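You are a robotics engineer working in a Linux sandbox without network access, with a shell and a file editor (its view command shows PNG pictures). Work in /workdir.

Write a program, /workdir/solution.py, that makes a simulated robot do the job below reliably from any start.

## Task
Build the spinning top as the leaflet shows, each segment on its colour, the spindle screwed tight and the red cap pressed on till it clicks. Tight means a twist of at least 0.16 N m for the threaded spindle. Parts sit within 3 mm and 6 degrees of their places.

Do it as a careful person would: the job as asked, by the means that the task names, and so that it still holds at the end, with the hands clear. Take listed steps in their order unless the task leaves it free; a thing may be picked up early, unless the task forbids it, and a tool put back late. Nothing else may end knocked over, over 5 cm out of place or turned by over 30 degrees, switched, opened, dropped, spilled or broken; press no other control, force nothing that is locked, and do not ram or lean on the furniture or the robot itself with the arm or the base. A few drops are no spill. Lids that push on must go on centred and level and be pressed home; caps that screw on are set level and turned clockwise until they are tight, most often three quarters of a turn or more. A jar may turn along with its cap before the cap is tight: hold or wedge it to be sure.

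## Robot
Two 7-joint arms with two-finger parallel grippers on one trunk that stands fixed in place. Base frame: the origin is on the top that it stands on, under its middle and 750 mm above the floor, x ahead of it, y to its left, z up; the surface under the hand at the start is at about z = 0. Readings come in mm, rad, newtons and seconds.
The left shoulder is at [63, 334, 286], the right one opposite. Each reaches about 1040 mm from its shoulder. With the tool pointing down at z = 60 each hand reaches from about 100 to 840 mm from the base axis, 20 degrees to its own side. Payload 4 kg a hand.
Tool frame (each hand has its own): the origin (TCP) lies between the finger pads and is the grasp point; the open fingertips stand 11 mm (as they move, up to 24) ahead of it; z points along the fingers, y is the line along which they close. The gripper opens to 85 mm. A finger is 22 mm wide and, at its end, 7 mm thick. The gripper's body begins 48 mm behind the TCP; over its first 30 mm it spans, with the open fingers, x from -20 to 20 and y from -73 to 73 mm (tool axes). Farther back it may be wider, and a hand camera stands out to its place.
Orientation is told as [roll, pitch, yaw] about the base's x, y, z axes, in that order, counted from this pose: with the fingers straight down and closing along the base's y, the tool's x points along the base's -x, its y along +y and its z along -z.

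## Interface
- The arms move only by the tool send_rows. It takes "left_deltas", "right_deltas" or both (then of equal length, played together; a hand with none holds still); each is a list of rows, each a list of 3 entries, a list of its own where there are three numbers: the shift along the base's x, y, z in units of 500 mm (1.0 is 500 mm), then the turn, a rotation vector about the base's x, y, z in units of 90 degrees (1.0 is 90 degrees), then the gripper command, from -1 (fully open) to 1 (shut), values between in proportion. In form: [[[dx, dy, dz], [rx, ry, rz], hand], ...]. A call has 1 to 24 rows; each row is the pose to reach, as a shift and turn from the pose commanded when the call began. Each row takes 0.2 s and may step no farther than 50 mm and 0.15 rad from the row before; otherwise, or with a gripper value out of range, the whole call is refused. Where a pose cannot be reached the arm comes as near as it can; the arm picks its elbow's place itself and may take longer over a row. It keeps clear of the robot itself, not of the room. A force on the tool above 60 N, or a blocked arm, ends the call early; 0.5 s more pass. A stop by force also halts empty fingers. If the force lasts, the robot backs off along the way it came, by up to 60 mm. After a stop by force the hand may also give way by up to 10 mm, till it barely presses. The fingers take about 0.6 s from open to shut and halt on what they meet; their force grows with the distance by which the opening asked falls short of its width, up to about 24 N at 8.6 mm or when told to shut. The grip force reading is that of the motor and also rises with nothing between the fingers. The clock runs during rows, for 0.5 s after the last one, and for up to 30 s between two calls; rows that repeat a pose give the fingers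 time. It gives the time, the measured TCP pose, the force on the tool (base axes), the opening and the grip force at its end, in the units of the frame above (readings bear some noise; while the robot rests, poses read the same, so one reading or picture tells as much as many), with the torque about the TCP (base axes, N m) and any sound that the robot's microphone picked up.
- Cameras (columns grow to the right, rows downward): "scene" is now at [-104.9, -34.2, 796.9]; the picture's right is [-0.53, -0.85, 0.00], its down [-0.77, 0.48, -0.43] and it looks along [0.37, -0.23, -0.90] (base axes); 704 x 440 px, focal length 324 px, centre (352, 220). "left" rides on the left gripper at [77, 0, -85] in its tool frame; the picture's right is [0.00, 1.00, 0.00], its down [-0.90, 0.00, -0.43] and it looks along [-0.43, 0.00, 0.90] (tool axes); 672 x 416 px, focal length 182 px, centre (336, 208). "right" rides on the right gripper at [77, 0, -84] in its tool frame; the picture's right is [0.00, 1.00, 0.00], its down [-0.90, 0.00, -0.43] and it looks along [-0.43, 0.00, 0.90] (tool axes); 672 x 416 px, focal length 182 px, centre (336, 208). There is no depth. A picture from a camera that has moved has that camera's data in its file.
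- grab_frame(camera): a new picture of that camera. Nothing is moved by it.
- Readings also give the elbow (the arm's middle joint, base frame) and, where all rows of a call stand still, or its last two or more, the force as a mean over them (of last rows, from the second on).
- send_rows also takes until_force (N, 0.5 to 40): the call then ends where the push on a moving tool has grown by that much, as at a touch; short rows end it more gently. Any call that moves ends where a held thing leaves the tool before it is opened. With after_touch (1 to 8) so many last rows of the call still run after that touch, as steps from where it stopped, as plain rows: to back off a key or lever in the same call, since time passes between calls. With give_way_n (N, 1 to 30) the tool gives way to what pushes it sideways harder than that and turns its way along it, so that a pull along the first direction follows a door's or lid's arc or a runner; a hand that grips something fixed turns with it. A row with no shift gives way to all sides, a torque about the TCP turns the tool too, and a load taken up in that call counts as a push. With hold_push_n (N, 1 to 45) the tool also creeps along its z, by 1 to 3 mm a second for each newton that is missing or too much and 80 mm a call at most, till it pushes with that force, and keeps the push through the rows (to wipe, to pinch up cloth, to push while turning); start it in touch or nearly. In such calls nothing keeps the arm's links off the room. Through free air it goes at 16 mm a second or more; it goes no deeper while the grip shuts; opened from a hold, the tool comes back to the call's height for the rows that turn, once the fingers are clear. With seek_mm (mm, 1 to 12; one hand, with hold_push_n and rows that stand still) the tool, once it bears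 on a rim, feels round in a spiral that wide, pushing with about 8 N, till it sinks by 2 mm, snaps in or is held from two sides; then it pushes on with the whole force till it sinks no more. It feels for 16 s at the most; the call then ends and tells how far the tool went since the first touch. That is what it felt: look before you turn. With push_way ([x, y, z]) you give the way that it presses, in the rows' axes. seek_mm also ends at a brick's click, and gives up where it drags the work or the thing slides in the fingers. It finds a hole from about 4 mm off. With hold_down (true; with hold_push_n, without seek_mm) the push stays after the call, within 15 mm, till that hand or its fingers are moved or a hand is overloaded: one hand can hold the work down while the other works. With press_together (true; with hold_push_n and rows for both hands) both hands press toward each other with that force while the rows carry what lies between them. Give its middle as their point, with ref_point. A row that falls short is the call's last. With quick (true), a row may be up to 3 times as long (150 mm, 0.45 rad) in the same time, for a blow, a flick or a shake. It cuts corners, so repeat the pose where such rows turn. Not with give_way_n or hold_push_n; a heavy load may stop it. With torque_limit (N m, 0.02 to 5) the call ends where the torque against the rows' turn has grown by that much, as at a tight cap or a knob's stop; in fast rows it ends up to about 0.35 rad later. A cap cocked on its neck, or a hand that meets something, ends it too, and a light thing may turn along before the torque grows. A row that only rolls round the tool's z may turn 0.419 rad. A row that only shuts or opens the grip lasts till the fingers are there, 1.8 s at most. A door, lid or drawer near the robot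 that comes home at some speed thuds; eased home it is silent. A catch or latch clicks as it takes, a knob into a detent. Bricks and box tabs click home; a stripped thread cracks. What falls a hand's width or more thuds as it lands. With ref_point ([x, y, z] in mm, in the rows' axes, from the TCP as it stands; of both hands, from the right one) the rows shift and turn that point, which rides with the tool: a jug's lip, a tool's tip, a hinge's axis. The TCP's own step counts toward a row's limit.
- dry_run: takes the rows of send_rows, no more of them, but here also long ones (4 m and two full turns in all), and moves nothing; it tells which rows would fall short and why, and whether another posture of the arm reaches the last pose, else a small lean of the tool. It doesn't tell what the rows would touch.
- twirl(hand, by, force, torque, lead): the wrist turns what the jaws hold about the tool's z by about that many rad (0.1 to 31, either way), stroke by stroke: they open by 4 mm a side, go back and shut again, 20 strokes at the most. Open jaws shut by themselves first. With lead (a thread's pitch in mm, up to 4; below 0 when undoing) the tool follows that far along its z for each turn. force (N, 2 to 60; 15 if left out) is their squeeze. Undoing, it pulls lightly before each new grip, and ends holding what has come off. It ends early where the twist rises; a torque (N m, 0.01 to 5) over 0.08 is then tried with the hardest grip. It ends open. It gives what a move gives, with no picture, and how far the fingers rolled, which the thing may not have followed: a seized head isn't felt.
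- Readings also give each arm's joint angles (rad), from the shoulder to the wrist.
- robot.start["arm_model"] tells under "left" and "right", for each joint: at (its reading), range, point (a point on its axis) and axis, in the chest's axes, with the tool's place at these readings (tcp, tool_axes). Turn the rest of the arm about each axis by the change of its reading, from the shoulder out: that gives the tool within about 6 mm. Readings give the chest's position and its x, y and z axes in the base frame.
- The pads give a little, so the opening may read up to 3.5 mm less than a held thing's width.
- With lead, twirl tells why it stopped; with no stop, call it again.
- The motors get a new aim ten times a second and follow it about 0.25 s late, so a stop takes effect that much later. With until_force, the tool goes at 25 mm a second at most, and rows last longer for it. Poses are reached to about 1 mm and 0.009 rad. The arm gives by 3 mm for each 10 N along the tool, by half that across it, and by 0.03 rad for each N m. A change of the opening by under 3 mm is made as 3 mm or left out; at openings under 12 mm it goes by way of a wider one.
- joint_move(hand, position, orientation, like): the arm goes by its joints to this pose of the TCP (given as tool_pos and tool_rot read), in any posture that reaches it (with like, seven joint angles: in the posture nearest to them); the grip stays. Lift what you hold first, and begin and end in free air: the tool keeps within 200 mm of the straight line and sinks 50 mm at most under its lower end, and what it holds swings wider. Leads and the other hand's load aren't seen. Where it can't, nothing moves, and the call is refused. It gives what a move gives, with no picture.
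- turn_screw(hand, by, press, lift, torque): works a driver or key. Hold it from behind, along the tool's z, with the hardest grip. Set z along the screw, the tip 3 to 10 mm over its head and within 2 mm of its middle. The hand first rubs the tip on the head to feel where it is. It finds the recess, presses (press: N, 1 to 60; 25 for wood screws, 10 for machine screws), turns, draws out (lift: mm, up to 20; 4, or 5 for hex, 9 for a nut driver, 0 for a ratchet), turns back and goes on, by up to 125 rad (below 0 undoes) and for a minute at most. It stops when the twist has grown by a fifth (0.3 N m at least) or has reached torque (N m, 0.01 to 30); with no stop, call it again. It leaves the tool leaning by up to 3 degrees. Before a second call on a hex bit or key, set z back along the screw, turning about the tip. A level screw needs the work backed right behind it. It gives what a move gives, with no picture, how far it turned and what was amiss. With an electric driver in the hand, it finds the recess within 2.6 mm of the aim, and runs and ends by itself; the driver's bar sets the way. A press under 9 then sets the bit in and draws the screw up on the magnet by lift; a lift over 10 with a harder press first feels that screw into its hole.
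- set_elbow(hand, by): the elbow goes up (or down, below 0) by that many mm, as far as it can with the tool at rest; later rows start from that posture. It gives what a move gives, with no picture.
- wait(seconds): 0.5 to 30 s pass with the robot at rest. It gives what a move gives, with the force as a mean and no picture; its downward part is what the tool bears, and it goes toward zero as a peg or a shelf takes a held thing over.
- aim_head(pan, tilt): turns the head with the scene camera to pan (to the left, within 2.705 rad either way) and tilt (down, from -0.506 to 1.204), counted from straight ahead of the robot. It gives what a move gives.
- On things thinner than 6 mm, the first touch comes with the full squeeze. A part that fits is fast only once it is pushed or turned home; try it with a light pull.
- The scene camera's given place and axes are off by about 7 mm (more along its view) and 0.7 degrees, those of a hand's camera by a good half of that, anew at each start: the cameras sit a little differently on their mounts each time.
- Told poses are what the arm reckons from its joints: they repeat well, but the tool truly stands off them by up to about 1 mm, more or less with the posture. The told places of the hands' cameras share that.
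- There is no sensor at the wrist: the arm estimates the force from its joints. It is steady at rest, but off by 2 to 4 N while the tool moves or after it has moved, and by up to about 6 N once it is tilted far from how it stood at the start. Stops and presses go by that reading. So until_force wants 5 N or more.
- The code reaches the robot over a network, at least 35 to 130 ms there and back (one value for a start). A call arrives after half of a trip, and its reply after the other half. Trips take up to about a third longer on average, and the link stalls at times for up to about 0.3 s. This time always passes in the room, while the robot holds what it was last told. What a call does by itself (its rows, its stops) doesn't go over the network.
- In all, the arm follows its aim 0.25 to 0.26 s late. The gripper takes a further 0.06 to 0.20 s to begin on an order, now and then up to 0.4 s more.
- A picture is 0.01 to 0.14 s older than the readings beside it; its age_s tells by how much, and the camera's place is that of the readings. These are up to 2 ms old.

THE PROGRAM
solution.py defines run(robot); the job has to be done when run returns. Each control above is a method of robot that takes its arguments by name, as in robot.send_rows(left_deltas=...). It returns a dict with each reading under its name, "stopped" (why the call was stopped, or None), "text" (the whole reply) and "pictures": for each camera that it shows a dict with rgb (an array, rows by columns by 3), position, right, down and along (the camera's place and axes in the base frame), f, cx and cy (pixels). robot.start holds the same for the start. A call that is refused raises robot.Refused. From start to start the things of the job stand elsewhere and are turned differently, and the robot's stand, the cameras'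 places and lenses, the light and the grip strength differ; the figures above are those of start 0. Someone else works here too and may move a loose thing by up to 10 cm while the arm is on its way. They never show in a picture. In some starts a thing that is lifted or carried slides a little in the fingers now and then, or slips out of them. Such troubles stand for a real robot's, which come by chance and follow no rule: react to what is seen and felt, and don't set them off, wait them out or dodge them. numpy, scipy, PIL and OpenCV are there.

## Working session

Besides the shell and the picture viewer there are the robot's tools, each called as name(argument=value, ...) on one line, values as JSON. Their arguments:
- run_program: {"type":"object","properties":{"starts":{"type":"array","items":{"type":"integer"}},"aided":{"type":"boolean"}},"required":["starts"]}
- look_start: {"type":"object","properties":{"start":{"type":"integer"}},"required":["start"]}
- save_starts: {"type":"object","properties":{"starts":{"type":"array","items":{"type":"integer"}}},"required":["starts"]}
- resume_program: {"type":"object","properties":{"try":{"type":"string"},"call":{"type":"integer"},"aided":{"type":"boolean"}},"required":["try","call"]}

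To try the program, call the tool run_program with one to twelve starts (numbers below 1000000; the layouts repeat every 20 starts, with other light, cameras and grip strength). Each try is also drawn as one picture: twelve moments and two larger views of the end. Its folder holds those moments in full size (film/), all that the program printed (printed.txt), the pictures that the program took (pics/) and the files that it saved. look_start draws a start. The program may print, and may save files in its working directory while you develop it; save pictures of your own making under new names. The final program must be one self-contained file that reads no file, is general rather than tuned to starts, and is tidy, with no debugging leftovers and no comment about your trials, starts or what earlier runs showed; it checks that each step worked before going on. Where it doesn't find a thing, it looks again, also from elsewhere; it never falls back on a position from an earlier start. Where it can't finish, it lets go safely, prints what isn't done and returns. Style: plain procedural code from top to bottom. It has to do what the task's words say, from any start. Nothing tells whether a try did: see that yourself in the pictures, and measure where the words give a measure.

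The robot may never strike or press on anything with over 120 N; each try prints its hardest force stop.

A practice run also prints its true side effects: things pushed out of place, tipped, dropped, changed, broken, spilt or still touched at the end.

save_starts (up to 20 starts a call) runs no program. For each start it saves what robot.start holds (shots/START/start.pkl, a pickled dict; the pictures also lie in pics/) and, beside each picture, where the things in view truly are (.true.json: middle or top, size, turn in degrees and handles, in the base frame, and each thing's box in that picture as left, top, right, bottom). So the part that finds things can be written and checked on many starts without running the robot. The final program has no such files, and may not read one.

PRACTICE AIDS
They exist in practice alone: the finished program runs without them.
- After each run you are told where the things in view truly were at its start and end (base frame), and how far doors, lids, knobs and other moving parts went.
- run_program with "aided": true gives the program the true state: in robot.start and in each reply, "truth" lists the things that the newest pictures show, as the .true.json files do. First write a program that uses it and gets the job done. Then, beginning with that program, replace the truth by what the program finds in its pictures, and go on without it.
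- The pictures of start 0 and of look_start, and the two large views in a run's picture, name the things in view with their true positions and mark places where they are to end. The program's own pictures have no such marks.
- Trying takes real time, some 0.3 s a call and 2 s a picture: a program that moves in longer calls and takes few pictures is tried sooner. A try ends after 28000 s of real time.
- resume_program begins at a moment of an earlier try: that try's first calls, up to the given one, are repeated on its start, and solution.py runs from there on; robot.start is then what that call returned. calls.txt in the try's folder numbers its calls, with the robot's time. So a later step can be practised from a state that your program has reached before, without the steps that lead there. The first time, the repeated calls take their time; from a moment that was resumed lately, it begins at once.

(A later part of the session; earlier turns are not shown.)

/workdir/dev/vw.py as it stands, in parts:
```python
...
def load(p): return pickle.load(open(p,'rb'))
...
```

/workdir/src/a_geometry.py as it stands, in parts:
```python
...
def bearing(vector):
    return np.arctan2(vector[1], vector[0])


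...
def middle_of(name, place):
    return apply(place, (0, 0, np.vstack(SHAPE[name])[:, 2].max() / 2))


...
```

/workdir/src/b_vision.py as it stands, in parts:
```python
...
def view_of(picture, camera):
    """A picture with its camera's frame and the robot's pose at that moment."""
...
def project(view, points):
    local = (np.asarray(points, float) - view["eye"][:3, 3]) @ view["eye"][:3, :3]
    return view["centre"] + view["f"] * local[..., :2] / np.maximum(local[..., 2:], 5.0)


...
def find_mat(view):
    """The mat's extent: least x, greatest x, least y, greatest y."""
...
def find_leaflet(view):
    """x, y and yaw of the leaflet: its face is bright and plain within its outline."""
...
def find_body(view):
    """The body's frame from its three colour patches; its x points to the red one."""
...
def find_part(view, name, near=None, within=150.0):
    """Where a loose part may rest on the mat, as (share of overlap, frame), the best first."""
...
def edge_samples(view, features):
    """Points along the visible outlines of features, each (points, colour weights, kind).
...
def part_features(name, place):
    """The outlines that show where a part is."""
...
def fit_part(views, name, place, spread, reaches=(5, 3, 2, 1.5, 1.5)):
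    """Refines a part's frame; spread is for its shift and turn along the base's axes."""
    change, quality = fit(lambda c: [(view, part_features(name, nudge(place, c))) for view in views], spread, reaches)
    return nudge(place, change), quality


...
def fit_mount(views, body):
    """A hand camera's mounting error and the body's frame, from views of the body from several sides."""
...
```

```bash
cd /workdir; cat src/c_plan.py; cat src/d_motion.py
```

```text
# ---------------------------------------------------------------- planning
# A pose is x, y, z, heading, pitch. The camera rides behind the heading, and with a pitch
# above 0 the hand leans forward over its fingers, so that the camera is on its upper side.

UPPER_ARM, FOREARM, WRIST = 420.8, 314.3, 309.5
CAMERA_OFFSET = 77.0
HEADINGS = np.arange(24) * PI / 12


def pose_frame(pose):
    return frame(pose[:3], turn_z(pose[3]) @ turn_y(pose[4]) @ FINGERS_DOWN)


def pose_now(hand):
    tool = tool_frame(hand)
    heading = bearing(tool[:3, 1]) - PI / 2
    fingers = turn_z(-heading) @ tool[:3, 2]
    return np.r_[tool[:3, 3], heading, np.arctan2(-fingers[0], -fingers[2])]


def raised(pose, by):
    return pose + (0, 0, by, 0, 0)


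def shoulder(hand):
    return np.array([63.0, 334.0 * SIDE[hand], 286.0])


def home(hand):
    return np.array([340.0, 330.0 * SIDE[hand], 380.0, SIDE[hand] * 2.6, 0.0])


def other(hand):
    return HANDS[1 - HANDS.index(hand)]


def postures(hand, tools):
    """Joint angles that reach tool frames with the elbow up, and where elbow and wrist then are."""
    wrist = tools[:, :3, 3] - WRIST * tools[:, :3, 2]
    span = wrist - shoulder(hand)
    length, around = np.linalg.norm(span, axis=1), bearing(span.T)
    bend = np.arccos(np.clip((length ** 2 - UPPER_ARM ** 2 - FOREARM ** 2) / (2 * UPPER_ARM * FOREARM), -1, 1))
    lean = np.arccos(span[:, 2] / length) - np.arctan2(FOREARM * np.sin(bend), UPPER_ARM + FOREARM * np.cos(bend))
    forearm = Rotation.from_euler("ZY", np.c_[around, lean + bend]).as_matrix()
    m = forearm.transpose(0, 2, 1) @ tools[:, :3, :3]
    angles = np.c_[-SIDE[hand] * around, lean, np.zeros(len(tools)), bend,
                   SIDE[hand] * np.arctan2(m[:, 1, 2], m[:, 0, 2]), np.arccos(np.clip(m[:, 2, 2], -1, 1)),
                   wrap(PI + SIDE[hand] * np.arctan2(m[:, 2, 1], -m[:, 2, 0]))]
    return angles, wrist - FOREARM * forearm[:, :, 2], wrist


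def joint_room(angles):
    """How far the joints stay from their ends and from folding the wrist straight."""
    return np.min([2.8 - abs(angles[:, 0]), 2.5 - angles[:, 3], angles[:, 3] - 0.45, 2.2 - abs(angles[:, 4]),
                   angles[:, 5] - 0.15, 1.92 - angles[:, 5], 2.8 - abs(angles[:, 6])], axis=0)


def hand_balls(opening):
    """The hand as balls (x, y, z, radius) in the tool frame; the pads come first."""
    half, tip = opening / 2, fingertip(opening)
    pads = np.c_[box((-11, 0, 11), (-half - 7, -half, half, half + 7), (tip, tip - 12, tip - 25)), np.zeros(36)]
    links = [(0, s * y, z, r) for s in (-1, 1) for y, z, r in (
        (half + 13, tip - 40, 15), (half + 22, tip - 54, 13), (45 + half / 2.1, -55, 14),
        (54 + half / 5, -80, 14), (20, -70, 25))]
    rest = [(0, 0, z, 46) for z in range(-95, -340, -35)]
    rest += [(80, -12, -97, 28), (80, 12, -97, 28), (50, 0, -120, 28), (55, -25, -175, 34), (55, 25, -175, 34)]
    return np.vstack([pads, links, rest])


def gap_to_cylinder(points, centre, radius, top):
    out = np.linalg.norm(points[..., :2] - centre[:2], axis=-1) - radius
    over = points[..., 2] - top
    return np.hypot(np.maximum(out, 0), np.maximum(over, 0)) + np.minimum(np.maximum(out, over), 0)


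def footprint(name, place):
    """Upright cylinders (centre, radius, top) that hold a loose part."""
    if name in SEGMENTS:
        return [(apply(place, (0, y, 0)), r, 21) for y, r in ((-26, 16), (0, 24), (26, 16))]
    if name == "spindle" and lean_of(place) > 1:
        return [(apply(place, (0, 0, z)), r, top) for z, r, top in ((7, 16, 28), (30, 12, 16), (54, 12, 12))]
    points = apply(place, np.vstack(SHAPE[name]))
    centre = middle_of(name, place)
    return [(centre, np.linalg.norm((points - centre)[:, :2], axis=1).max(), points[:, 2].max())]


def gap_to_room(points, skip=()):
    """Distance of points from the walls, the leaflet, the top on its stand and the loose parts."""
    _, front, right, left = job["mat"]
    gaps = [front - 20 - points[..., 0], left - 20 - points[..., 1],
            np.maximum(points[..., 1] - right, points[..., 2] - 220)]
    x, y, yaw = job["leaflet"]
    local = (points - (x, y, 0)) @ turn_z(yaw)
    slope = np.arctan2(LEAFLET_HEIGHT, LEAFLET_DEPTH)
    face = local[..., 2] * np.cos(slope) - (local[..., 0] + LEAFLET_DEPTH / 2) * np.sin(slope)
    gaps.append(np.max([face, abs(local[..., 1]) - LEAFLET_WIDTH / 2, local[..., 2] - LEAFLET_HEIGHT,
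                        -local[..., 0] - LEAFLET_DEPTH / 2], axis=0) - 10)
    cylinders = [c for name, place in job["things"].items() if name not in skip for c in footprint(name, place)]
    gaps += [gap_to_cylinder(points, centre, radius + 4, top) for centre, radius, top in cylinders]
    if "body" not in skip:
        body = job["body"]["scene"]
        local = (points - body[:3, 3]) @ body[:3, :3]
        gaps += [np.maximum(abs(local[..., :2]).max(-1) - 60, local[..., 2] - 13),
                 gap_to_cylinder(points, body[:3, 3], 58, 88), gap_to_cylinder(points, body[:3, 3], 15, job["top"])]
    return np.min(gaps, axis=0)


def gap_to_robot(points, capsules):
    return np.min([distance_to_line(points, a, b) - radius for a, b, radius in capsules], axis=0)


def clearance(hand, poses, opening, skip=(), load=None):
    """For each pose: the least gap round the hand and its load, and the arm's joint angles."""
    tools = np.array([pose_frame(pose) for pose in poses])
    balls = hand_balls(opening)
    if load is not None:
        balls = np.vstack([np.c_[load, np.zeros(len(load))], balls])
    points = np.einsum("nij,kj->nki", tools[:, :3, :3], balls[:, :3]) + tools[:, None, :3, 3]
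    others = job["parked"][other(hand)] + MAST
    own = [(shoulder(hand) * (1, 1, 0), shoulder(hand), 52)]
    gaps = np.minimum(gap_to_room(points, skip), gap_to_robot(points, others + own))
    over_table = np.where(balls[:, 3] > 0, points[..., 2] - 4, np.where(points[..., 2] > -0.5, np.inf, -1))
    gaps = (np.minimum(gaps, over_table) - balls[:, 3]).min(1)
    angles, elbow, wrist = postures(hand, tools)
    links = np.concatenate([np.linspace(elbow, wrist, 6, axis=1),
                            np.linspace(0.6 * elbow + 0.4 * shoulder(hand), elbow, 3, axis=1)], axis=1)
    return np.minimum(gaps, np.minimum(gap_to_robot(links, others) - 35, gap_to_room(links) - 60).min(1)), angles


def pose_costs(hand, poses, opening, skip=(), load=None):
    """How awkward each pose is; infinite where it cannot be taken."""
    gaps, angles = clearance(hand, poses, opening, skip, load)
    room = joint_room(angles)
    cost = 3 * np.clip(1 - gaps / 30, 0, 1) ** 2 + 2 * np.clip(1 - room / 0.35, 0, 1) ** 2 + 0.2 * angles[:, 4] ** 2
    return np.where((gaps > 0) & (room > 0), cost, np.inf)


def column_costs(hand, poses, opening, skip=(), load=None, heights=(0, 30, 70)):
    """The same for coming straight down into each pose."""
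    return np.max([pose_costs(hand, raised(np.array(poses), by), opening, skip, load) for by in heights], axis=0)


def steps_between(a, b, pivot=None):
    """Poses in small steps from a to b: straight, or swinging round a pivot."""
    count = int(np.ceil(max(np.linalg.norm(b[:3] - a[:3]) / (30 if pivot is None else 24),
                            np.linalg.norm(b[3:] - a[3:]) / 0.11, 1e-9)))
    poses = np.linspace(a, b, count + 1)[1:]
    if pivot is not None:
        spoke_a, spoke_b, share = (a[:2] - pivot[:2]), (b[:2] - pivot[:2]), np.arange(1, count + 1) / count
        angle = bearing(spoke_a) + share * (bearing(spoke_b) - bearing(spoke_a))
        radius = (1 - share) * np.linalg.norm(spoke_a) + share * np.linalg.norm(spoke_b)
        poses[:, :2] = pivot[:2] + radius[:, None] * np.c_[np.cos(angle), np.sin(angle)]
    return poses


def routes(hand, start, goal, opening, skip=(), load=None):
    """Clear ways from pose to pose (up, across, down), the lowest and shortest first."""
    ends, end_angles = clearance(hand, [start, goal], opening, skip, load)
    wanted, least_room = min(14.0, ends.min() - 1), min(0.0, joint_room(end_angles).min()) - 0.02
    unwinds = SIDE[hand] * (end_angles[0, 6] - end_angles[1, 6]) + SIDE[hand] * (end_angles[0, 0] - end_angles[1, 0])
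    turn = unwinds + wrap(goal[3] - start[3] - unwinds)
    goal = np.r_[goal[:3], start[3] + turn, goal[4]]
    hub = np.array([300.0, 150.0 * SIDE[hand], 0, 0, 0])
    for height in (0, 110, 160, 220, 290, 370):
        a, b = (np.r_[pose[:2], max(pose[2], height), pose[3:]] for pose in (start, goal))
        via = np.r_[hub[:2], max(a[2], b[2]), (a[3] + b[3]) / 2, 0]
        for across in ([steps_between(a, b)], [steps_between(a, b, shoulder(hand))],
                       [steps_between(a, via, shoulder(hand)), steps_between(via, b, shoulder(hand))]):
            path = np.vstack([steps_between(start, a)] + across + [steps_between(b, goal)])
            gaps, angles = clearance(hand, path, opening, skip, load)
            if gaps.min() > wanted and joint_room(angles).min() > least_room and \
                    abs(np.diff(np.r_[end_angles[0, 6], angles[:, 6]])).max() < 1:
                yield path


# How each part is held: the width between the pads, the height on its axis that they aim at,
# and the height that they stay above while it stands.
GRIP = {colour: (12.0, 15.0, 9.5) for colour in SEGMENTS}
GRIP.update(ballast=(18.0, 19.0, 10.0), lid=(24.6, 30.0, 23.0), spindle=(26.0, 9.0, 3.5),
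            sleeve=(22.0, 27.0, 14.0), cap=(26.0, 9.0, 3.0))
GRIP_LYING = {"spindle": (9.2, 33.0, 2.0), "sleeve": (22.0, 19.0, 2.5), "cap": (26.0, 8.0, 2.5)}
SPARE = 16.0


def lies(place):
    return lean_of(place) > 0.8


def grip_of(name, place):
    return (GRIP_LYING if lies(place) else GRIP)[name]


def grasp_pose(name, place, turn, pitch):
    """The pose that holds a part, with the heading turned so much from the part's own."""
    width, aim, floor = grip_of(name, place)
    heading = bearing(place[:3, 1]) - PI / 2 + turn
    fingers = turn_z(heading) @ turn_y(pitch) @ -UP
    point = apply(place, (0, 0, aim))
    floor += 0 if lies(place) else place[2, 3]
    depth = min((point[2] - floor - 11 * abs(np.sin(pitch))) / np.cos(pitch), 16.0)
    return np.r_[point + fingers * (depth - fingertip(width)), heading, pitch]


def load_points(name, held):
    """Points on a held part, in the tool frame."""
    return apply(held, np.vstack([piece[::3] if len(piece) > 12 else piece for piece in SHAPE[name]]))


def seat_frames(hand, name):
    """The frames that a part may have on the top, at height 0."""
    body = job["body"][hand] @ frame()
    if name in SEGMENTS:
        return [body @ frame(axes=turn_z(SEGMENTS.index(name) * 2 * PI / 3)) @ frame((SEGMENT_SEAT, 0, 0))]
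    return [body @ frame(axes=turn_z(turn)) for turn in (HEADINGS[::4] if name == "lid" else HEADINGS)]


def upright_pose(tool):
    return np.r_[tool[:3, 3], bearing(tool[:3, 1]) - PI / 2, 0.0]


# The height of each part's underside when it is home, and how high the top then stands.
SEAT_Z = dict({colour: FLOOR_Z for colour in SEGMENTS}, ballast=58.0, lid=66.0, spindle=102.0, sleeve=117.0, cap=156.0)


def best_seat(hand, name, held):
    """The easiest of a part's seats for a hand that holds it so, and its cost."""
    seats = [frame(UP * SEAT_Z[name]) @ seat for seat in seat_frames(hand, name)]
    poses = np.array([upright_pose(seat @ np.linalg.inv(held)) for seat in seats])
    rise = job["top"] + 15 - SEAT_Z[name]
    costs = column_costs(hand, poses, GRIP[name][0] + SPARE, ("body", name), heights=(0, rise))
    if name == "spindle":
        for swing in (-0.9, 0.9):
            costs = costs + np.minimum(pose_costs(hand, poses + (0, 0, 0, swing, 0), 40, ("body", name)), 6)
    costs = costs + 0.05 * abs(postures(hand, np.array([pose_frame(pose) for pose in poses]))[0][:, 6])
    return seats[costs.argmin()], costs.min()


def grasp_options(name, place):
    """Ways to take a part as (cost, hand, turn, pitch, purpose), the best first.

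    A part is taken to "fit" it, to "stand" it up, or to "move" it to where it is easier to take.
    """
    if lies(place):
        lean = lean_of(place)
        ways = [(0, p, "stand") for p in lean - np.radians((30, 35, 40, 45, 50))]
        ways += [(PI, p, "stand") for p in np.radians((50, 55, 60, 65, 70)) - lean]
        if name == "sleeve":
            ways += [(turn + PI, pitch, purpose) for turn, pitch, purpose in ways]
        ways += [(turn, p, "move") for turn in (0, PI) for p in np.radians((-30, -15, 0, 15, 30, 45, 60))]
    else:
        turns = HEADINGS[2::4] - PI / 6 if name == "lid" else HEADINGS
        exact = [side + d for side in (0, PI) for d in (0, -0.3, 0.3)] if name in SEGMENTS else turns
        ways = [(turn, 0.0, "fit") for turn in exact]
        ways += [(turn, p, "move") for turn in turns for p in np.radians((-30, -20, -10, 0, 10, 20, 30, 38))]
    poses = np.array([grasp_pose(name, place, turn, pitch) for turn, pitch, _ in ways])
    options = []
    for hand in job["hands"]:
        costs = column_costs(hand, poses, grip_of(name, place)[0] + SPARE, (name,))
        costs += np.linalg.norm(poses[:, :2] - shoulder(hand)[:2], axis=1) / 800
        seat_cost = None
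        for cost, pose, (turn, pitch, purpose) in zip(costs, poses, ways):
            if not np.isfinite(cost):
                continue
            if purpose == "fit":
                if seat_cost is None or name in SEGMENTS:
                    seat_cost = best_seat(hand, name, np.linalg.inv(pose_frame(pose)) @ place)[1]
                cost += seat_cost + (abs(np.sin(turn)) * 2 if name in SEGMENTS else 0)
            elif purpose == "move":
                cost += 5 + 3 * pitch ** 2
            if np.isfinite(cost):
                options.append((cost, hand, turn, pitch, purpose))
    return sorted(options, key=lambda option: option[0])


def spare_places(hand, name, held, pitch, purpose, opening):
    """Poses that set a held part down on free mat, where it is easy to take next; the best first."""
    xs, ys = np.arange(120.0, 560, 30), np.arange(-560.0, 560, 30)
    spots = np.stack(np.meshgrid(xs, ys, [15.0]), -1).reshape(-1, 3)
    size = np.linalg.norm(np.vstack(SHAPE[name])[:, :2], axis=1).max() + 12
    room = np.minimum(gap_to_room(spots, (name,)), gap_to_robot(spots, MAST) - 60) - size
    away = np.linalg.norm((spots - shoulder(hand))[:, :2], axis=1)
    costs = 2 * np.clip(1 - room / 70, 0, 1) ** 2 + np.linalg.norm(spots[:, :2] - pose_now(hand)[:2], axis=1) / 300
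    costs[(room < 12) | (away < 320) | (away > 620)] = np.inf
    level = pose_frame(np.r_[0, 0, 0, 0, pitch]) @ held
    part = apply(level, np.vstack(SHAPE[name]))
    pads = apply(pose_frame(np.r_[0, 0, 0, 0, pitch]), hand_balls(opening - SPARE)[:36, :3])
    tool = np.r_[-middle_of(name, level)[:2], max(-part[:, 2].min(), 1.5 - pads[:, 2].min())]
    options = []
    for index in np.argsort(costs)[:40]:
        if np.isfinite(costs[index]):
            poses = np.array([np.r_[spots[index] * (1, 1, 0) + turn_z(h) @ tool, h, pitch] for h in HEADINGS])
            total = costs[index] + column_costs(hand, poses, opening, (name,))
            if purpose == "move" and lies(level):
                nexts = [grasp_pose(name, pose_frame(pose) @ held, 0, lean_of(level) - 0.7) for pose in poses]
                total += column_costs(hand, nexts, opening, (name,))
            elif name in SEGMENTS:
                nexts = [grasp_pose(name, pose_frame(pose) @ held, turn, 0) for turn in (0, PI) for pose in poses]
                total += column_costs(hand, nexts, opening, (name,)).reshape(2, -1).max(0).clip(0, 4)
            options += [(cost, pose) for cost, pose in zip(total, poses) if np.isfinite(cost)]
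    return [pose for _, pose in sorted(options, key=lambda option: option[0])]


# ---------------------------------------------------------------- moving

class Setback(Exception):
    """A step did not work; the part is looked for and tried anew."""


def call(control, **arguments):
    job["reading"] = getattr(job["robot"], control)(**arguments)
    return job["reading"]


def opening_of(hand):
    return job["reading"][hand + "_grip_width"]


def force_on(hand):
    return np.array(job["reading"][hand + "_force"])


def row(hand, shift=(0, 0, 0), turn=(0, 0, 0)):
    return [[float(v) / 500 for v in shift], [float(v) / (PI / 2) for v in turn], job["grip"][hand]]


def rows_to(hand, poses):
    tool = tool_frame(hand)
    goals = [pose_frame(pose) for pose in poses]
    return [row(hand, goal[:3, 3] - tool[:3, 3], Rotation.from_matrix(goal[:3, :3] @ tool[:3, :3].T).as_rotvec())
            for goal in goals]


def send(hand, rows, **options):
    """Plays rows; True if they all ran."""
    return not call("send_rows", **{hand + "_deltas": rows}, **options)["stopped"]


def shift(hand, by, step=20.0, **options):
    """Moves the hand in a straight line; True if nothing stopped it."""
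    count = int(np.ceil(np.linalg.norm(by) / step - 1e-9))
    for done in range(0, count, 24):
        rows = [row(hand, np.asarray(by, float) * (i + 1) / count) for i in range(min(24, count - done))]
        if not send(hand, rows, **options):
            return False
    return True


def lower(hand, z, step=2.0, force=6.0):
    """Goes straight down to a height, or until the hand meets something; True if it got there."""
    return shift(hand, -UP * max(0, round(tool_frame(hand)[2, 3] - z)), step, until_force=force)


def set_grip(hand, opening):
    job["grip"][hand] = float(np.clip(1 - 2 * opening / 85, -1, 1))
    send(hand, [row(hand)])


def trim(hand, pose):
    """Corrects the hand's pose in the whole millimetres and half degrees in which the arm aims."""
    for _ in range(3):
        tool, goal = tool_frame(hand), pose_frame(pose)
        off = goal[:3, 3] - tool[:3, 3]
        turn = Rotation.from_matrix(goal[:3, :3] @ tool[:3, :3].T).as_rotvec() / np.radians(0.5)
        off, turn = np.round(off) * (abs(off) > 0.56), np.round(turn) * (abs(turn) > 0.65) * np.radians(0.5)
        if np.linalg.norm(off) > 40 or np.linalg.norm(turn) > 0.14:
            raise Setback("the arm is not where it was sent")
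        if not (off.any() or turn.any()):
            return
        send(hand, [row(hand, off, turn)])


def in_reach(hand, path):
    """Whether the robot itself says that it can follow a path."""
    picked = np.unique(np.linspace(0, len(path) - 1, 24).round().astype(int))
    try:
        return "short" not in job["robot"].dry_run(**{hand + "_deltas": rows_to(hand, path[picked])})["text"]
    except job["robot"].Refused:
        return False


def follow(hand, path):
    for first in range(0, len(path), 20):
        if not send(hand, rows_to(hand, path[first:first + 20])):
            raise Setback("the %s arm was stopped: %s" % (hand, job["reading"]["stopped"]))
        if np.linalg.norm(tool_frame(hand)[:3, 3] - path[first:first + 20][-1, :3]) > 8:
            raise Setback("the %s arm fell short" % hand)


def travel(hand, goal, skip=(), load=None, then=()):
    """Takes the hand to a pose by a clear way; then are poses that it must be able to go on to."""
    for path, _ in zip(routes(hand, pose_now(hand), goal, opening_of(hand), skip, load), range(5)):
        if in_reach(hand, np.vstack([path] + [np.tile(pose, (len(path) // 20 + 1, 1)) for pose in then])):
            job["away"].add(hand)
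            follow(hand, path)
            return True
    return False


def set_posture(hand, pose):
    """Goes by the joints to a pose high above the table, elbow up."""
    tool = pose_frame(pose)
    angles = Rotation.from_matrix(tool[:3, :3] @ FINGERS_DOWN).as_euler("xyz")
    try:
        call("joint_move", hand=hand, position=pose[:3].tolist(), orientation=angles.tolist(),
             like=postures(hand, tool[None])[0][0].tolist())
    except job["robot"].Refused:
        return False
    return True


def park(hand):
    """Takes an empty hand to its waiting place."""
    if hand not in job["away"]:
        return
    if not travel(hand, home(hand)):
        shift(hand, UP * max(0.0, home(hand)[2] - tool_frame(hand)[2, 3]), 30)
    angles = job["reading"][hand + "_joint angles"]
    if abs(angles[2]) > 0.45 or np.linalg.norm((pose_now(hand) - home(hand))[:3]) > 10:
        set_posture(hand, home(hand))
    job["away"].discard(hand)
    job["parked"][hand] = arm_capsules(hand)


def look(camera):
    return view_of(call("grab_frame", camera=camera)["pictures"][camera], camera)
```

```bash
cd /workdir; cat dev/t_plan.py; cat dev/t_coarse.py; cat dev/vw.py; cat dev/ex4.py; cat dev/base.py; ls runs/005_start2 shots/0 shots/0/pics
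```

```text
import sys,json,pickle,time
exec(''.join(open(f'src/{n}.py').read() for n in('a_geometry','b_vision','c_plan','d_motion')))
np.set_printoptions(precision=1,suppress=True,linewidth=200)
TN={'ballast weight':'ballast','dome lid':'lid','threaded spindle':'spindle','grip sleeve':'sleeve','end cap':'cap'}
def setpose(d,hand,pose):
    T=pose_frame(pose); d[hand+'_tool_pos']=list(pose[:3]); d[hand+'_tool_rot']=Rotation.from_matrix(T[:3,:3]@FINGERS_DOWN).as_euler('xyz'); d[hand+'_joint angles']=postures(hand,T[None])[0][0]
def setup(s):
    d=pickle.load(open(f'shots/{s}/start.pkl','rb')); T={}
    for c in ['scene','left','right']:
        for t in json.load(open(f'shots/{s}/pics/000_{c}.true.json'))['things']: T[(t['name'],tuple(t['centre']))]=t
    job.clear(); job.update({'reading':d,'arm model':d['arm_model'],'mount':{c:np.zeros(6) for c in('scene','left','right')},'body':{},'top':116,'things':{},'hands':HANDS,'parked':{}})
    v=view_of(d['pictures']['scene'],'scene'); job['mat']=find_mat(v); job['leaflet']=find_leaflet(v); segs=list(SEGMENTS)
    for t in T.values():
        x,y,_=t['centre']; yaw=np.radians(t['yaw'])
        if t['name']=='spinning top body': job['body']={c:frame((x,y,0),turn_z(yaw)) for c in job['mount']}
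        elif t['name']=='colour segment': job['things'][segs.pop(0)]=resting('red',x-4.7*np.cos(yaw),y-4.7*np.sin(yaw),yaw,0)
        elif t['name']=='threaded spindle':
            k=find_part(v,'spindle') if job.update(body=job['body'] or {'scene':frame((293,10,0))}) is None else 0
            job['things']['spindle']=k[0][1]
        elif t['name'] in TN: job['things'][TN[t['name']]]=resting(TN[t['name']],x,y,yaw,0)
    for h in HANDS: setpose(d,h,home(h)); job['parked'][h]=arm_capsules(h)
    return d
if __name__=='__main__':
  for s in map(int,sys.argv[1:] or range(20)):
    d=setup(s); out=[]; t0=time.time()
    for n in ORDER:
        if n not in job['things']: continue
        for step in range(3):
            pl=job['things'][n]; o=grasp_options(n,pl)
            if not o: out.append(f'{n}:NONE{pl[:2,3]}'); break
            c,h,turn,pitch,pur=o[0]; g=grasp_pose(n,pl,turn,pitch); op=grip_of(n,pl)[0]+SPARE
            ok=next(routes(h,home(h),raised(g,60),op),None) is not None; held=np.linalg.inv(pose_frame(g))@pl; L=load_points(n,held)
            if pur=='fit':
                seat,_=best_seat(h,n,held); goal=raised(upright_pose(seat@np.linalg.inv(held)),job['top']+15-SEAT_Z[n])
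            else:
                setpose(d,h,raised(g,50)); p2=pitch if pur=='move' else pitch-np.sign(pitch)*lean_of(pl)
                sp=spare_places(h,n,held,p2,pur,op)
                if not sp: out.append(f'{n}:NOSPOT'); break
                goal=raised(sp[0],40); q=pose_frame(sp[0])@held; job['things'][n]=resting(n,q[0,3],q[1,3],bearing(q[:3,1])-PI/2,0 if pur=='stand' else lean_of(pl))
            ok2=next(routes(h,raised(g,50),goal,op-SPARE,(n,),L),None) is not None
            out.append(f"{n[:3]}:{h[0]}{'' if pur=='fit' else pur+str(round(np.degrees(pitch)))} {c:.1f}"+('' if ok else ' NOROUTE1')+('' if ok2 else ' NOROUTE2'))
            if pur=='fit': break
        job['things'].pop(n); job['top']=max(job['top'],SEAT_Z[n]+np.vstack(SHAPE[n])[:,2].max())
    print(s,f'{time.time()-t0:.0f}s',' | '.join(out))
import sys,json,pickle,time
exec(open('src/a_geometry.py').read()+open('src/b_vision.py').read())
np.set_printoptions(precision=1,suppress=True,linewidth=200)
TN={'ballast':'ballast weight','lid':'dome lid','spindle':'threaded spindle','sleeve':'grip sleeve','cap':'end cap'}
for s in map(int,sys.argv[1:] or range(20)):
    d=pickle.load(open(f'shots/{s}/start.pkl','rb')); T=[]
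    for c in ['scene','left','right']: T+=json.load(open(f'shots/{s}/pics/000_{c}.true.json'))['things']
    job.clear(); job.update({'reading':d,'arm model':d['arm_model'],'mount':{c:np.zeros(6) for c in('scene','left','right')},'body':{},'top':116})
    V={c:view_of(d['pictures'][c],c) for c in job['mount']}; t0=time.time()
    job['mat']=find_mat(V['scene']); job['leaflet']=find_leaflet(V['scene']); b=find_body(V['scene'])
    tl=[t for t in T if t['name']=='leaflet'][0]; tb=[t for t in T if t['name']=='spinning top body'][0]['centre']
    print(s,'mat',job['mat']-np.repeat(tb[:2],2),'leaf',job['leaflet'][:2]-tl['centre'][:2],round(np.degrees(job['leaflet'][2])-tl['yaw']-90),'body',None if b is None else b[:2,3]-tb[:2],end=' ')
    job['body']={c:b for c in V}; out=''
    for c,v in V.items():
        o=[]
        for n in ORDER:
            for k,(sh,pl) in enumerate(find_part(v,n)):
                m=middle_of(n,pl); e=min([np.linalg.norm((m-t['centre'])[:2]) for t in T if t['name']==TN.get(n,'colour segment')]+[999])
                if e>25 or c=='scene' and k==0: o.append(f"{n[:3]}{k or ''}:{sh:.2f}"+(f"!!{m[:2]}" if e>25 else '')+('L' if abs(lean_of(pl)-RESTS[n][0])>.1 else ''))
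        out+=f'\n    {c} '+' '.join(o) if o else ''
    print(f'{time.time()-t0:.1f}s',out)
import pickle,numpy as np,cv2
from PIL import Image
def load(p): return pickle.load(open(p,'rb'))
def proj(pic,P):
    d=np.asarray(P,float)-pic['position']; z=d@pic['along']
    return np.stack([pic['cx']+pic['f']*(d@pic['right'])/z,pic['cy']+pic['f']*(d@pic['down'])/z],-1)
def crop(pic,P,half,out=440,gain=1.0):
    u,v=proj(pic,P); s=out/(2*half)
    M=np.array([[-s,0,out/2+s*u],[0,-s,out/2+s*v]])
    im=cv2.warpAffine(pic['rgb'],M,(out,out),flags=cv2.INTER_CUBIC)
    return np.clip(im*gain,0,255).astype(np.uint8)
def sheet(ims,path,cols=3):
    ims=list(ims)
    while len(ims)%cols: ims.append(np.zeros_like(ims[0]))
    Image.fromarray(np.vstack([np.hstack(ims[i:i+cols]) for i in range(0,len(ims),cols)])).save(path)
def run(robot):
    init(robot); S['model']=robot.start['arm_model']; h='right'
    np.set_printoptions(precision=2,suppress=True,linewidth=200)
    jm(h,[293,-100,250],rmat([0,0,-1.57]))
    cmd=np.array([293,-100,250.]); Rc=rmat([0,0,-1.57])
    def rel(d,n=1,**kw):
        nonlocal cmd
        d=np.array(d,float)
        S['r']=robot.send_rows(right_deltas=[[list(d*(i+1)/n/500),[0,0,0],-1] for i in range(n)],**kw); cmd=cmd+d
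        p,R=pose(h); print(d,'err',p-cmd,Rot.from_matrix(R@Rc.T).as_rotvec()*1000,np.round(np.array(S['r']['right_joint angles'])*1000).astype(int),S['r']['right_force'])
    for k in range(2): rel([0,0,0])
    for k in range(8): rel([0.3,0,0])
    for k in range(8): rel([-0.3,0,0])
    for k in range(6): rel([0,0.3,0])
    for k in range(8): rel([0,0,-3])
    rel([0,0,24],3)
    for k in range(4): rel([0,0,-6],4)
    rel([0,0,24],3)
    for k in range(4): rel([0,0,-6],1,until_force=8)
    rel([0,0,0]); S['r']=robot.wait(seconds=2); rel([0,0,0])
import numpy as np, pickle
from scipy.spatial.transform import Rotation as Rot
R0=np.diag([-1.,1.,-1.])
S={}
def rmat(rpy): return Rot.from_euler('xyz',rpy).as_matrix()@R0
def rpy(R): return Rot.from_matrix(R@R0.T).as_euler('xyz')
def pose(h): return np.array(S['r'][h+'_tool_pos'],float), rmat(S['r'][h+'_tool_rot'])
def init(robot):
    S['robot']=robot; S['r']=robot.start; S['g']={'left':-1.,'right':-1.}; S['pics']=[]
def show(h,tag=''):
    r=S['r']; print(tag,h,'t',r['clock'],r[h+'_tool_pos'],r[h+'_tool_rot'],'F',r[h+'_force'],'T',r[h+'_wrist_torque'],'w',r[h+'_grip_width'],r[h+'_gripper_force'],'q',r[h+'_joint angles'],'stop',r['stopped'])
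def go(h,p=None,R=None,g=None,step=45,**kw):
    p0,Ra=pose(h)
    p=p0 if p is None else np.array(p,float); R=Ra if R is None else R
    if g is not None: S['g'][h]=g
    rv=Rot.from_matrix(R@Ra.T).as_rotvec(); d=p-p0
    n=max(1,int(np.ceil(max(np.linalg.norm(d)/step,np.linalg.norm(rv)/0.14))))
    k=0
    while k<n:
        m=min(24,n-k)
        rows=[[list(d*(i+1)/n/500),list(rv*(i+1)/n/(np.pi/2)),S['g'][h]] for i in range(m)]
        S['r']=S['robot'].send_rows(**{h+'_deltas':rows},**kw); k+=m
        if S['r']['stopped']: break
    return S['r']
def snap(c,name):
    r=S['robot'].grab_frame(camera=c); pic=r['pictures'][c]
    pic=dict(pic); pic['name']=name; pic['truth']=r.get('truth'); pic['read']={k:v for k,v in S['r'].items() if k not in('pictures','text','truth')}
    pickle.dump(pic,open(f'{name}.pkl','wb')); return pic
def cam_at(h,target,dist,yaw,tilt):
    """tool pose that has the camera look at target from dist; tilt = angle of view from straight down"""
    R=rmat([0,-(tilt-np.radians(25.5)),yaw])
    along=R@np.array([-0.4309,0,0.9024])
    c=np.array(target,float)-dist*along
    return c-R@np.array([77,0,-85.]),R
runs/005_start2:
bal0a.pkl
bal0b.pkl
bal1a.pkl
bal1b.pkl
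calls.txt
cap0a.pkl
cap0b.pkl
cap1a.pkl
cap1b.pkl
caph.pkl
caps.pkl
capu.pkl
film
film.png
lid0a.pkl
lid0b.pkl
lid1a.pkl
lid1b.pkl
pics
printed.txt
seg0a.pkl
seg0b.pkl
seg1a.pkl
seg1b.pkl
sle0a.pkl
sle0b.pkl
solution.py
spi0a.pkl
spi0b.pkl
spi1a.pkl
spi1b.pkl
spis.pkl

shots/0:
pics
start.pkl

shots/0/pics:
000_left.json
000_left.png
000_left.true.json
000_right.json
000_right.png
000_right.true.json
000_scene.json
000_scene.png
000_scene.true.json
```

View /workdir/start0/pics/000_scene.png

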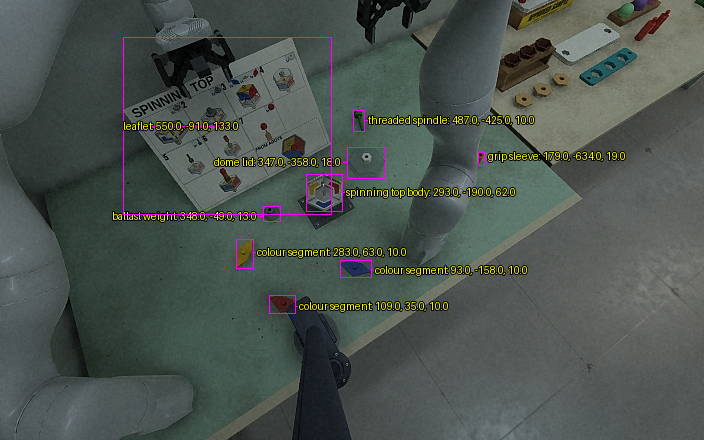

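```bash
cd /workdir; cat runs/004_start2/solution.py | tail -28; echo ------; cat runs/005_start2/solution.py | tail -40; python3 - <<'E'
import pickle
p=pickle.load(open('runs/005_start2/cap0a.pkl','rb'))
print(p.keys()); print(p['read']); print(p['truth'])
E
cat shots/2/pics/000_scene.true.json | head -c 2500
```

```text
def jm(h,p,R,like=None):
    if like is None: like,_=ik(h,np.array(p,float),R,[0.3,0.3,0,1.5,0,1.3,0])
    S['r']=S['robot'].joint_move(hand=h,position=list(map(float,p)),orientation=list(map(float,rpy(R))),like=list(map(float,like)))
    print('like',np.round(like,2)); show(h,'jm')
def run(robot):
    init(robot); S['model']=robot.start['arm_model']
    B=np.array([t['centre'] for t in robot.start['truth'] if t['name']=='spinning top body'][0]); B[2]=0
    for h,s in (('right',-1),('left',1)):
        jm(h,[380,s*380,350],rmat([0,0,-np.pi/2 if h=='right' else np.pi/2]))
    snap('scene','scene0')
    for h,s in (('right',-1),('left',1)):
        go(h,B+[0,0,250]); show(h); snap(h,f'{h}_b0')
        go(h,B+[0,0,150]); show(h); snap(h,f'{h}_b1')
        for i,(y,z) in enumerate([(0,150),(s*np.pi/2,150),(s*np.pi,150),(s*1.5*np.pi*0.93,150)]):
            go(h,B+[0,0,z],rmat([0,0,y])); show(h); snap(h,f'{h}_b{i+2}')
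        go(h,B+[0,0,220],rmat([0,0,s*np.pi])); show(h); snap(h,f'{h}_b6')
        go(h,B+[0,0,170],rmat([0,0,s*np.pi/2])@Rot.from_rotvec([0,-0.5,0]).as_matrix()); show(h); snap(h,f'{h}_b7')
        go(h,B+[0,0,170],rmat([0,0,s*np.pi/2])@Rot.from_rotvec([0,0.5,0]).as_matrix()); show(h); snap(h,f'{h}_b8')
        go(h,B+[0,0,250],rmat([0,0,s*np.pi/2]))
        go(h,[250,s*100,300],rmat([0,-0.6,s*2.8])); show(h); snap(h,f'{h}_m0')
        go(h,[200,s*50,400],rmat([0,-0.7,s*np.pi])); show(h); snap(h,f'{h}_m1')
        go(h,[300,s*100,350],rmat([0,0,s*np.pi/2]))
        go(h,[380,s*380,350]); show(h)
    h='left'
    p0,Ra=pose(h)
    for tgt in ([148,-309,20],[100,-100,20],[60,0,20],[-68,-240,20],[150,300,20]):
        rows=[[list((np.array([tgt[0],tgt[1],350])-p0)/500),[0,0,0],-1],[list((np.array(tgt)-p0)/500),[0,0,0],-1]]
        r=robot.dry_run(left_deltas=rows); print(tgt,{k:v for k,v in r.items()})
------
    return q,np.linalg.norm(e)
def jm(h,p,R,like=None):
    if like is None: like,_=ik(h,np.array(p,float),R,[0.3,0.3,0,1.5,0,1.3,0])
    S['r']=S['robot'].joint_move(hand=h,position=list(map(float,p)),orientation=list(map(float,rpy(R))),like=list(map(float,like)))
    print('like',np.round(like,2)); show(h,'jm')
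def run(robot):
    init(robot); S['model']=robot.start['arm_model']
    for h,s in (('right',-1),('left',1)):
        jm(h,[380,s*380,350],rmat([0,0,s*np.pi/2]))
    def views(h,s,name,P,yaws,z):
        P=np.array(P,float)
        go(h,[P[0],P[1],220])
        for i,y in enumerate(yaws):
            R=rmat([0,0,y]); go(h,P+[0,0,z+60],R); go(h,P+[0,0,z],R); snap(h,f'{name}{i}a')
            go(h,P+[0,0,z+20]-R[:,0]*60,R); snap(h,f'{name}{i}b'); go(h,P+[0,0,z+60],R)
        go(h,[P[0],P[1],220])
    h='right'
    views(h,-1,'cap',[366,-344,0],[-np.pi/2,-2.8],45)
    views(h,-1,'lid',[338,-146,0],[-2.8,-1.5],70)
    views(h,-1,'spi',[106,-106,0],[-2.4,-1.3],50)
    go(h,[300,-250,220]); 
    p,R=cam_at(h,[106,-106,10],200,-2.6,np.radians(65)); go(h,p,R); snap(h,'spis'); go(h,[300,-250,220],rmat([0,0,-1.57]))
    p,R=cam_at(h,[366,-344,10],170,-1.9,np.radians(65)); go(h,p+[0,0,60],R);go(h,p,R); snap(h,'caps'); go(h,p+[0,0,100],R); go(h,[366,-344,150],rmat([0,0,-1.57]))
    R=rmat([0,0,-1.57])
    for k in range(5):
        go(h,[366,-344,80],R); show(h,'rep')
    for k in range(3):
        go(h,[366,-344,29],R,g=0); show(h,'rep')
    go(h,g=1); show(h,'grip'); go(h,[366,-344,150]); show(h,'lift'); snap(h,'caph')
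    h='left'
    views(h,1,'seg',[422,286,0],[np.pi/2,2.8],50)
    views(h,1,'bal',[387,185,0],[2.8,1.6],55)
    p,R=cam_at(h,[422,286,10],170,2.6,np.radians(65)); go(h,[350,300,200],rmat([0,0,2.0]))
    p,R=cam_at(h,[422,286,10],170,1.2,np.radians(65)); go(h,p+[0,0,150],R)
    go(h,[300,300,250],rmat([0,0,1.57]))
    views(h,1,'sle',[284,114,0],[1.57],110)
    go(h,[300,300,350],rmat([0,0,1.57]))
    go('right',[300,-150,330],rmat([0,0,-1.57])); go('right',[300,-60,300],rmat([1.3,0,0])@R0@rmat([0,0,-1.57])); show('right')
    go(h,[300,250,330],rmat([0,0,1.57])); go(h,[300,250,330],rmat([0,0,3.0])); go(h,[300,250,330],rmat([0,0,4.71])); 
    p,R=cam_at(h,[300,-40,295],170,-1.57,np.radians(80)); go(h,p+[0,100,0],R); go(h,p,R); show(h); snap(h,'capu')
dict_keys(['position', 'right', 'down', 'along', 'f', 'cx', 'cy', 'age_s', 'rgb', 'name', 'truth', 'read'])
{'stopped': None, 'clock': 19.8, 'left_tool_pos': [380.3, 380.0, 349.7], 'left_tool_rot': [-0.002, 0.0, 1.576], 'left_force': [1.0, 0.8, 0.2], 'left_wrist_torque': [-0.11, 0.15, -0.07], 'left_grip_width': 85.1, 'left_gripper_force': 0.1, 'left_joint angles': [0.0, 0.026, 0.164, 1.696, -0.003, 1.419, 1.731], 'left_elbow': [71.9, 335.0, 706.1], 'right_tool_pos': [367.0, -343.9, 44.7], 'right_tool_rot': [-0.006, -0.004, -1.574], 'right_force': [0.6, 1.4, 1.6], 'right_wrist_torque': [-0.21, 0.09, 0.08], 'right_grip_width': 85.1, 'right_gripper_force': 0.1, 'right_joint angles': [-0.005, 0.515, 0.052, 2.299, -0.066, 0.333, 1.682], 'right_elbow': [267.2, -336.9, 652.0], "right joints allow a turn about the tool's z of": [6.109, -2.793], 'chest position': [0.0, 0.1, 285.8], 'chest axes': [[1.0, 0.0, 0.0], [0.0, 1.0, 0.0], [0.0, 0.0, 1.0]], 'head pan, tilt': [-0.019, 1.196]}
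None
{"time_s": 0.0, "things": [{"name": "ballast weight", "centre": [387.0, 185.0, 13.0], "size": [44.0, 44.0, 26.0], "yaw": -157.0, "tilt": 0, "foot_top_z": [0.0, 26.0], "box": [267, 153, 284, 168]}, {"name": "colour segment", "centre": [422.0, 286.0, 10.0], "size": [38.0, 82.0, 20.0], "yaw": 49.0, "tilt": 0, "foot_top_z": [0.0, 20.0], "box": [228, 140, 251, 161]}, {"name": "colour segment", "centre": [185.0, 346.0, 10.0], "size": [38.0, 82.0, 20.0], "yaw": -138.0, "tilt": 0, "foot_top_z": [0.0, 20.0], "box": [190, 221, 218, 243]}, {"name": "colour segment", "centre": [62.0, 122.0, 10.0], "size": [38.0, 82.0, 20.0], "yaw": -140.0, "tilt": 0, "foot_top_z": [0.0, 20.0], "box": [281, 267, 308, 291]}, {"name": "dome lid", "centre": [338.0, -146.0, 18.0], "size": [114.0, 99.0, 36.0], "yaw": -53.0, "tilt": 0, "foot_top_z": [0.0, 36.0], "box": [380, 153, 421, 192]}, {"name": "grip sleeve", "centre": [284.0, 114.0, 19.0], "size": [22.0, 22.0, 38.0], "yaw": 17.0, "tilt": 0, "foot_top_z": [0.0, 38.0], "box": [295, 184, 306, 199]}, {"name": "threaded spindle", "centre": [106.0, -106.0, 10.0], "size": [27.0, 27.0, 66.0], "yaw": 26.0, "tilt": 100, "foot_top_z": [-10.0, 30.0], "box": [387, 245, 399, 273]}, {"name": "end cap", "centre": [366.0, -344.0, 11.0], "size": [26.0, 26.0, 21.0], "yaw": 107.0, "tilt": 0, "foot_top_z": [0.0, 21.0], "box": [468, 155, 479, 166]}, {"name": "spinning top body", "centre": [293.0, 10.0, 62.0], "size": [106.0, 92.0, 108.0], "yaw": -90.0, "tilt": 0, "foot_top_z": [8.0, 116.0], "box": [319, 160, 363, 197]}, {"name": "leaflet", "centre": [537.0, -25.0, 133.0], "size": [420.0, 193.0, 265.0], "yaw": -90.0, "tilt": 0, "foot_top_z": [0.0, 265.0], "box": [255, 11, 447, 143]}]}
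```

```bash
cd /workdir; cat > dev/lib.py <<'E'
import sys,json,pickle,time,glob
exec(''.join(open(f'/workdir/src/{n}.py').read() for n in('a_geometry','b_vision','c_plan','d_motion')))
np.set_printoptions(precision=2,suppress=True,linewidth=200)
from PIL import Image
def draw(view,feats,P,half=40,out=400):
    u,v=project(view,P); s=out/(2*half)
    M=np.array([[s,0,out/2-s*u],[0,s,out/2-s*v]])
    im=np.clip(cv2.warpAffine(view['rgb'],M,(out,out),flags=cv2.INTER_CUBIC)*1.3,0,255).astype(np.uint8)
    for a,b,share,spots,normals,w,kind in edge_samples(view,feats):
        for p in spots: cv2.circle(im,(int(round(p[0]*s+M[0,2])),int(round(p[1]*s+M[1,2]))),1,(255,0,255),-1)
    return im
def sheet(ims,path,cols=4):
    ims=list(ims)
    while len(ims)%cols: ims.append(np.zeros_like(ims[0]))
    Image.fromarray(np.vstack([np.hstack(ims[i:i+cols]) for i in range(0,len(ims),cols)])).save(path)
E
cat > dev/t_fit.py <<'E'
exec(open('dev/lib.py').read())
d=pickle.load(open('shots/2/start.pkl','rb'))
job.update({'reading':d,'arm model':d['arm_model'],'mount':{c:np.zeros(6) for c in('scene','left','right')},'body':{},'top':116})
v=view_of(d['pictures']['scene'],'scene'); job['mat']=find_mat(v); job['leaflet']=find_leaflet(v)
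def V(path,h):
    p=pickle.load(open(path,'rb')); job['reading']=p['read']; return view_of(p,h)
for h in HANDS:
    for idx in ([2,3,4,5,7,8],[2,3,4],[3,4],[2,4],[3,5],[3,7],[3,8],[3,7,8],[6,4],[3]):
        vs=[V(f'runs/004_start2/{h}_b{i}.pkl',h) for i in idx]
        t0=time.time(); b=find_body(vs[0]); m,b2,q=fit_mount(vs,b)
        print(h,idx,b[:2,3],m[:3],np.degrees(m[3:]),b2[:3,3],np.degrees(bearing(b2[:3,0])).round(2),round(q,2),round(time.time()-t0,1))
        if len(idx)==6: keep=m,b2
    job['mount'][h],job['body'][h]=keep
ims=[]
for h,k,n in (('right','cap','cap'),('right','lid','lid'),('right','spi','spindle'),('left','seg',None),('left','bal','ballast'),('left','sle','sleeve')):
    vs=[V(f,h) for f in sorted(glob.glob(f'runs/005_start2/{k}[01][ab].pkl'))]
    if n is None: n=max(SEGMENTS,key=lambda c:[f[0] for f in find_part(vs[0],c,np.array([422,286,0]),60)]+[0])
    for v in vs:
        t0=time.time(); f=find_part(v,n,v['tool'][:3,3],150)
        if not f: print(n,'none'); continue
        p,q=fit_part([v],n,f[0][1],(5,5,0,0,0,0.2 if n in SEGMENTS+('lid','spindle') else 0))
        print(n,round(f[0][0],2),f[0][1][:3,3],p[:3,3],np.degrees(bearing(p[:3,1])).round(1),round(q,2),round(time.time()-t0,1))
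    p,q=fit_part(vs,n,p,(5,5,0,0,0,0.2 if n in SEGMENTS+('lid','spindle') else 0)); print('  all',p[:3,3],np.degrees(bearing(p[:3,1])).round(1),round(q,2))
    p2,q=fit_part(vs,n,p,(5,5,3,0,0,0.2 if n in SEGMENTS+('lid','spindle') else 0)); print('  allz',p2[:3,3],np.degrees(bearing(p2[:3,1])).round(1),round(q,2))
    ims+=[draw(v,part_features(n,p),middle_of(n,p),60 if n in SEGMENTS else 35,330) for v in vs[:2]]
sheet(ims,'tmp/a.png')
E
python3 dev/t_fit.py
```

```text
left [2, 3, 4, 5, 7, 8] [295.73   9.52] [ 2.   -2.29  0.9 ] [ 0.05 -0.23  0.27] [293.4    9.8    0.38] -90.1 0.96 0.2
left [2, 3, 4] [295.73   9.52] [ 0.8  -2.99  1.42] [-0.1   0.13 -0.05] [293.52   9.73   0.03] -89.67 0.95 0.1
left [3, 4] [294.61  11.85] [ 1.2  -2.83  1.3 ] [-0.1   0.04 -0.02] [293.32   9.77   0.02] -89.7 0.95 0.1
left [2, 4] [295.73   9.52] [ 1.06 -3.32  1.46] [-0.17  0.07 -0.02] [293.61   9.82   0.03] -89.79 0.97 0.1
left [3, 5] [294.61  11.85] [ 1.15 -2.8   1.19] [-0.09  0.04 -0.02] [293.36   9.74   0.02] -89.75 0.94 0.1
left [3, 7] [294.61  11.85] [ 0.13 -2.94  0.49] [-0.1  -0.15  0.18] [295.     9.49   0.32] -89.96 0.96 0.1
left [3, 8] [294.61  11.85] [ 0.1  -1.75  1.5 ] [-0.1  -0.23  0.45] [295.26  10.88   0.11] -90.26 0.96 0.1
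left [3, 7, 8] [294.61  11.85] [ 0.38 -1.9   0.81] [ 0.07 -0.27  0.29] [295.08  10.09   0.4 ] -90.14 0.97 0.1
left [6, 4] [291.35  11.06] [ 0.04 -0.98  2.09] [-0.02 -0.01 -0.  ] [291.58  11.11   0.02] -89.77 0.98 0.1
left [3] [294.61  11.85] [-0.01 -0.93  1.96] [-0.09  0.02  0.01] [294.59  11.81   0.02] -89.72 0.94 0.1
right [2, 3, 4, 5, 7, 8] [289.49  14.2 ] [-1.67  0.81 -0.15] [-0.2  -0.11 -0.03] [292.19  11.09  -0.33] -90.08 0.95 0.2
right [2, 3, 4] [289.49  14.2 ] [-1.56  0.49 -0.44] [-0.32 -0.15 -0.12] [292.15  11.13  -0.01] -89.97 0.94 0.1
right [3, 4] [294.25  13.39] [-1.23  0.42 -0.42] [-0.3  -0.24 -0.07] [292.28  11.2   -0.01] -90.08 0.94 0.1
right [2, 4] [289.49  14.2 ] [-1.14  0.63 -0.41] [-0.3  -0.25 -0.11] [292.06  11.16  -0.01] -90.02 0.97 0.1
right [3, 5] [294.25  13.39] [-1.25  0.78 -0.44] [-0.24 -0.24 -0.07] [292.26  11.02  -0.01] -90.06 0.92 0.1
right [3, 7] [294.25  13.39] [0.13 1.28 0.07] [-0.22 -0.09  0.07] [294.15  10.51  -0.13] -90.16 0.94 0.1
right [3, 8] [294.25  13.39] [ 0.06  1.18 -0.34] [-0.14 -0.12 -0.14] [293.95  10.92  -0.09] -90.01 0.95 0.1
right [3, 7, 8] [294.25  13.39] [ 0.27  0.98 -0.01] [-0.24 -0.06 -0.  ] [294.33  10.74  -0.24] -90.1 0.95 0.1
right [6, 4] [294.43   9.16] [ 0.07  0.22 -0.84] [-0.13 -0.06 -0.03] [293.13   9.3   -0.01] -90.09 0.98 0.1
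right [3] [294.25  13.39] [ 0.05  0.17 -0.87] [-0.16 -0.12 -0.06] [293.94  12.02  -0.01] -90.03 0.9 0.1
cap 0.88 [ 364.88 -343.05   -0.  ] [ 364.88 -343.28    0.  ] 95.7 0.66 0.1
cap 0.86 [ 364.68 -342.57   -0.  ] [ 365.25 -342.51    0.  ] 84.3 0.43 0.1
cap 0.88 [ 364.54 -342.87   -0.  ] [ 364.38 -342.94    0.  ] 90.0 0.73 0.1
cap 0.86 [ 365.12 -342.9    -0.  ] [ 364.86 -343.08    0.  ] 87.1 0.59 0.1
  all [ 364.78 -343.09    0.  ] 87.1 0.59
  allz [ 364.82 -343.03    0.24] 87.1 0.59
lid 0.93 [ 336.77 -144.79   -0.  ] [ 336.64 -144.88    0.  ] 97.8 0.96 0.1
lid 0.49 [ 336.74 -134.43   -0.  ] [ 337.7  -136.22    0.  ] 141.7 0.2 0.1
lid none
lid 0.46 [ 329.25 -132.82   -0.  ] [ 327.4  -133.82    0.  ] 118.2 0.25 0.1
  all [ 327.22 -132.36    0.  ] 115.6 0.15
  allz [ 327.22 -131.44   -1.51] 118.9 0.17
spindle 0.86 [  74.15 -104.42   15.64] [  73.21 -105.4    15.64] 91.2 0.86 0.1
spindle 0.87 [  74.18 -104.72   15.64] [  73.33 -105.65   15.64] 91.3 0.89 0.1
spindle 0.9 [  73.74 -104.52   15.64] [  73.81 -105.59   15.64] 91.2 0.81 0.1
spindle 0.91 [  73.51 -105.16   15.64] [  73.56 -106.12   15.64] 91.4 0.91 0.1
  all [  73.42 -105.59   15.64] 91.2 0.85
  allz [  73.59 -105.33   16.11] 91.2 0.85
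red 0.94 [419.62 282.72  -0.  ] [419.46 282.64   0.  ] 138.6 1.0 0.0
red 0.97 [419.6  281.71  -0.  ] [419.6  281.67   0.  ] 138.5 1.0 0.1
red 0.92 [418.43 282.35  -0.  ] [418.72 282.15   0.  ] 138.2 0.96 0.1
red 0.95 [420.11 281.81  -0.  ] [420.11 281.74   0.  ] 138.5 1.0 0.1
  all [419.62 281.83   0.  ] 138.4 0.84
  allz [419.56 281.82   0.53] 138.4 0.89
ballast 0.96 [385.18 184.74  -0.  ] [386.69 184.53   0.  ] 95.7 0.92 0.1
ballast 0.98 [386.56 184.18  -0.  ] [386.86 184.38   0.  ] 87.1 1.0 0.1
ballast 0.9 [386.82 185.66  -0.  ] [387.35 184.65   0.  ] 84.3 0.85 0.1
ballast 0.99 [386.59 184.22  -0.  ] [386.91 184.4    0.  ] 95.7 0.97 0.1
  all [386.88 184.45   0.  ] 95.7 0.92
  allz [386.92 184.4    0.41] 95.7 0.92
sleeve 0.88 [284.17 114.8   -0.  ] [284.53 114.17   0.  ] 87.1 0.81 0.1
sleeve 0.94 [284.41 113.98  -0.  ] [284.54 113.94   0.  ] 92.9 0.94 0.1
  all [284.54 114.05   0.  ] 92.9 0.9
  allz [284.53 114.11  -0.12] 92.9 0.9
```

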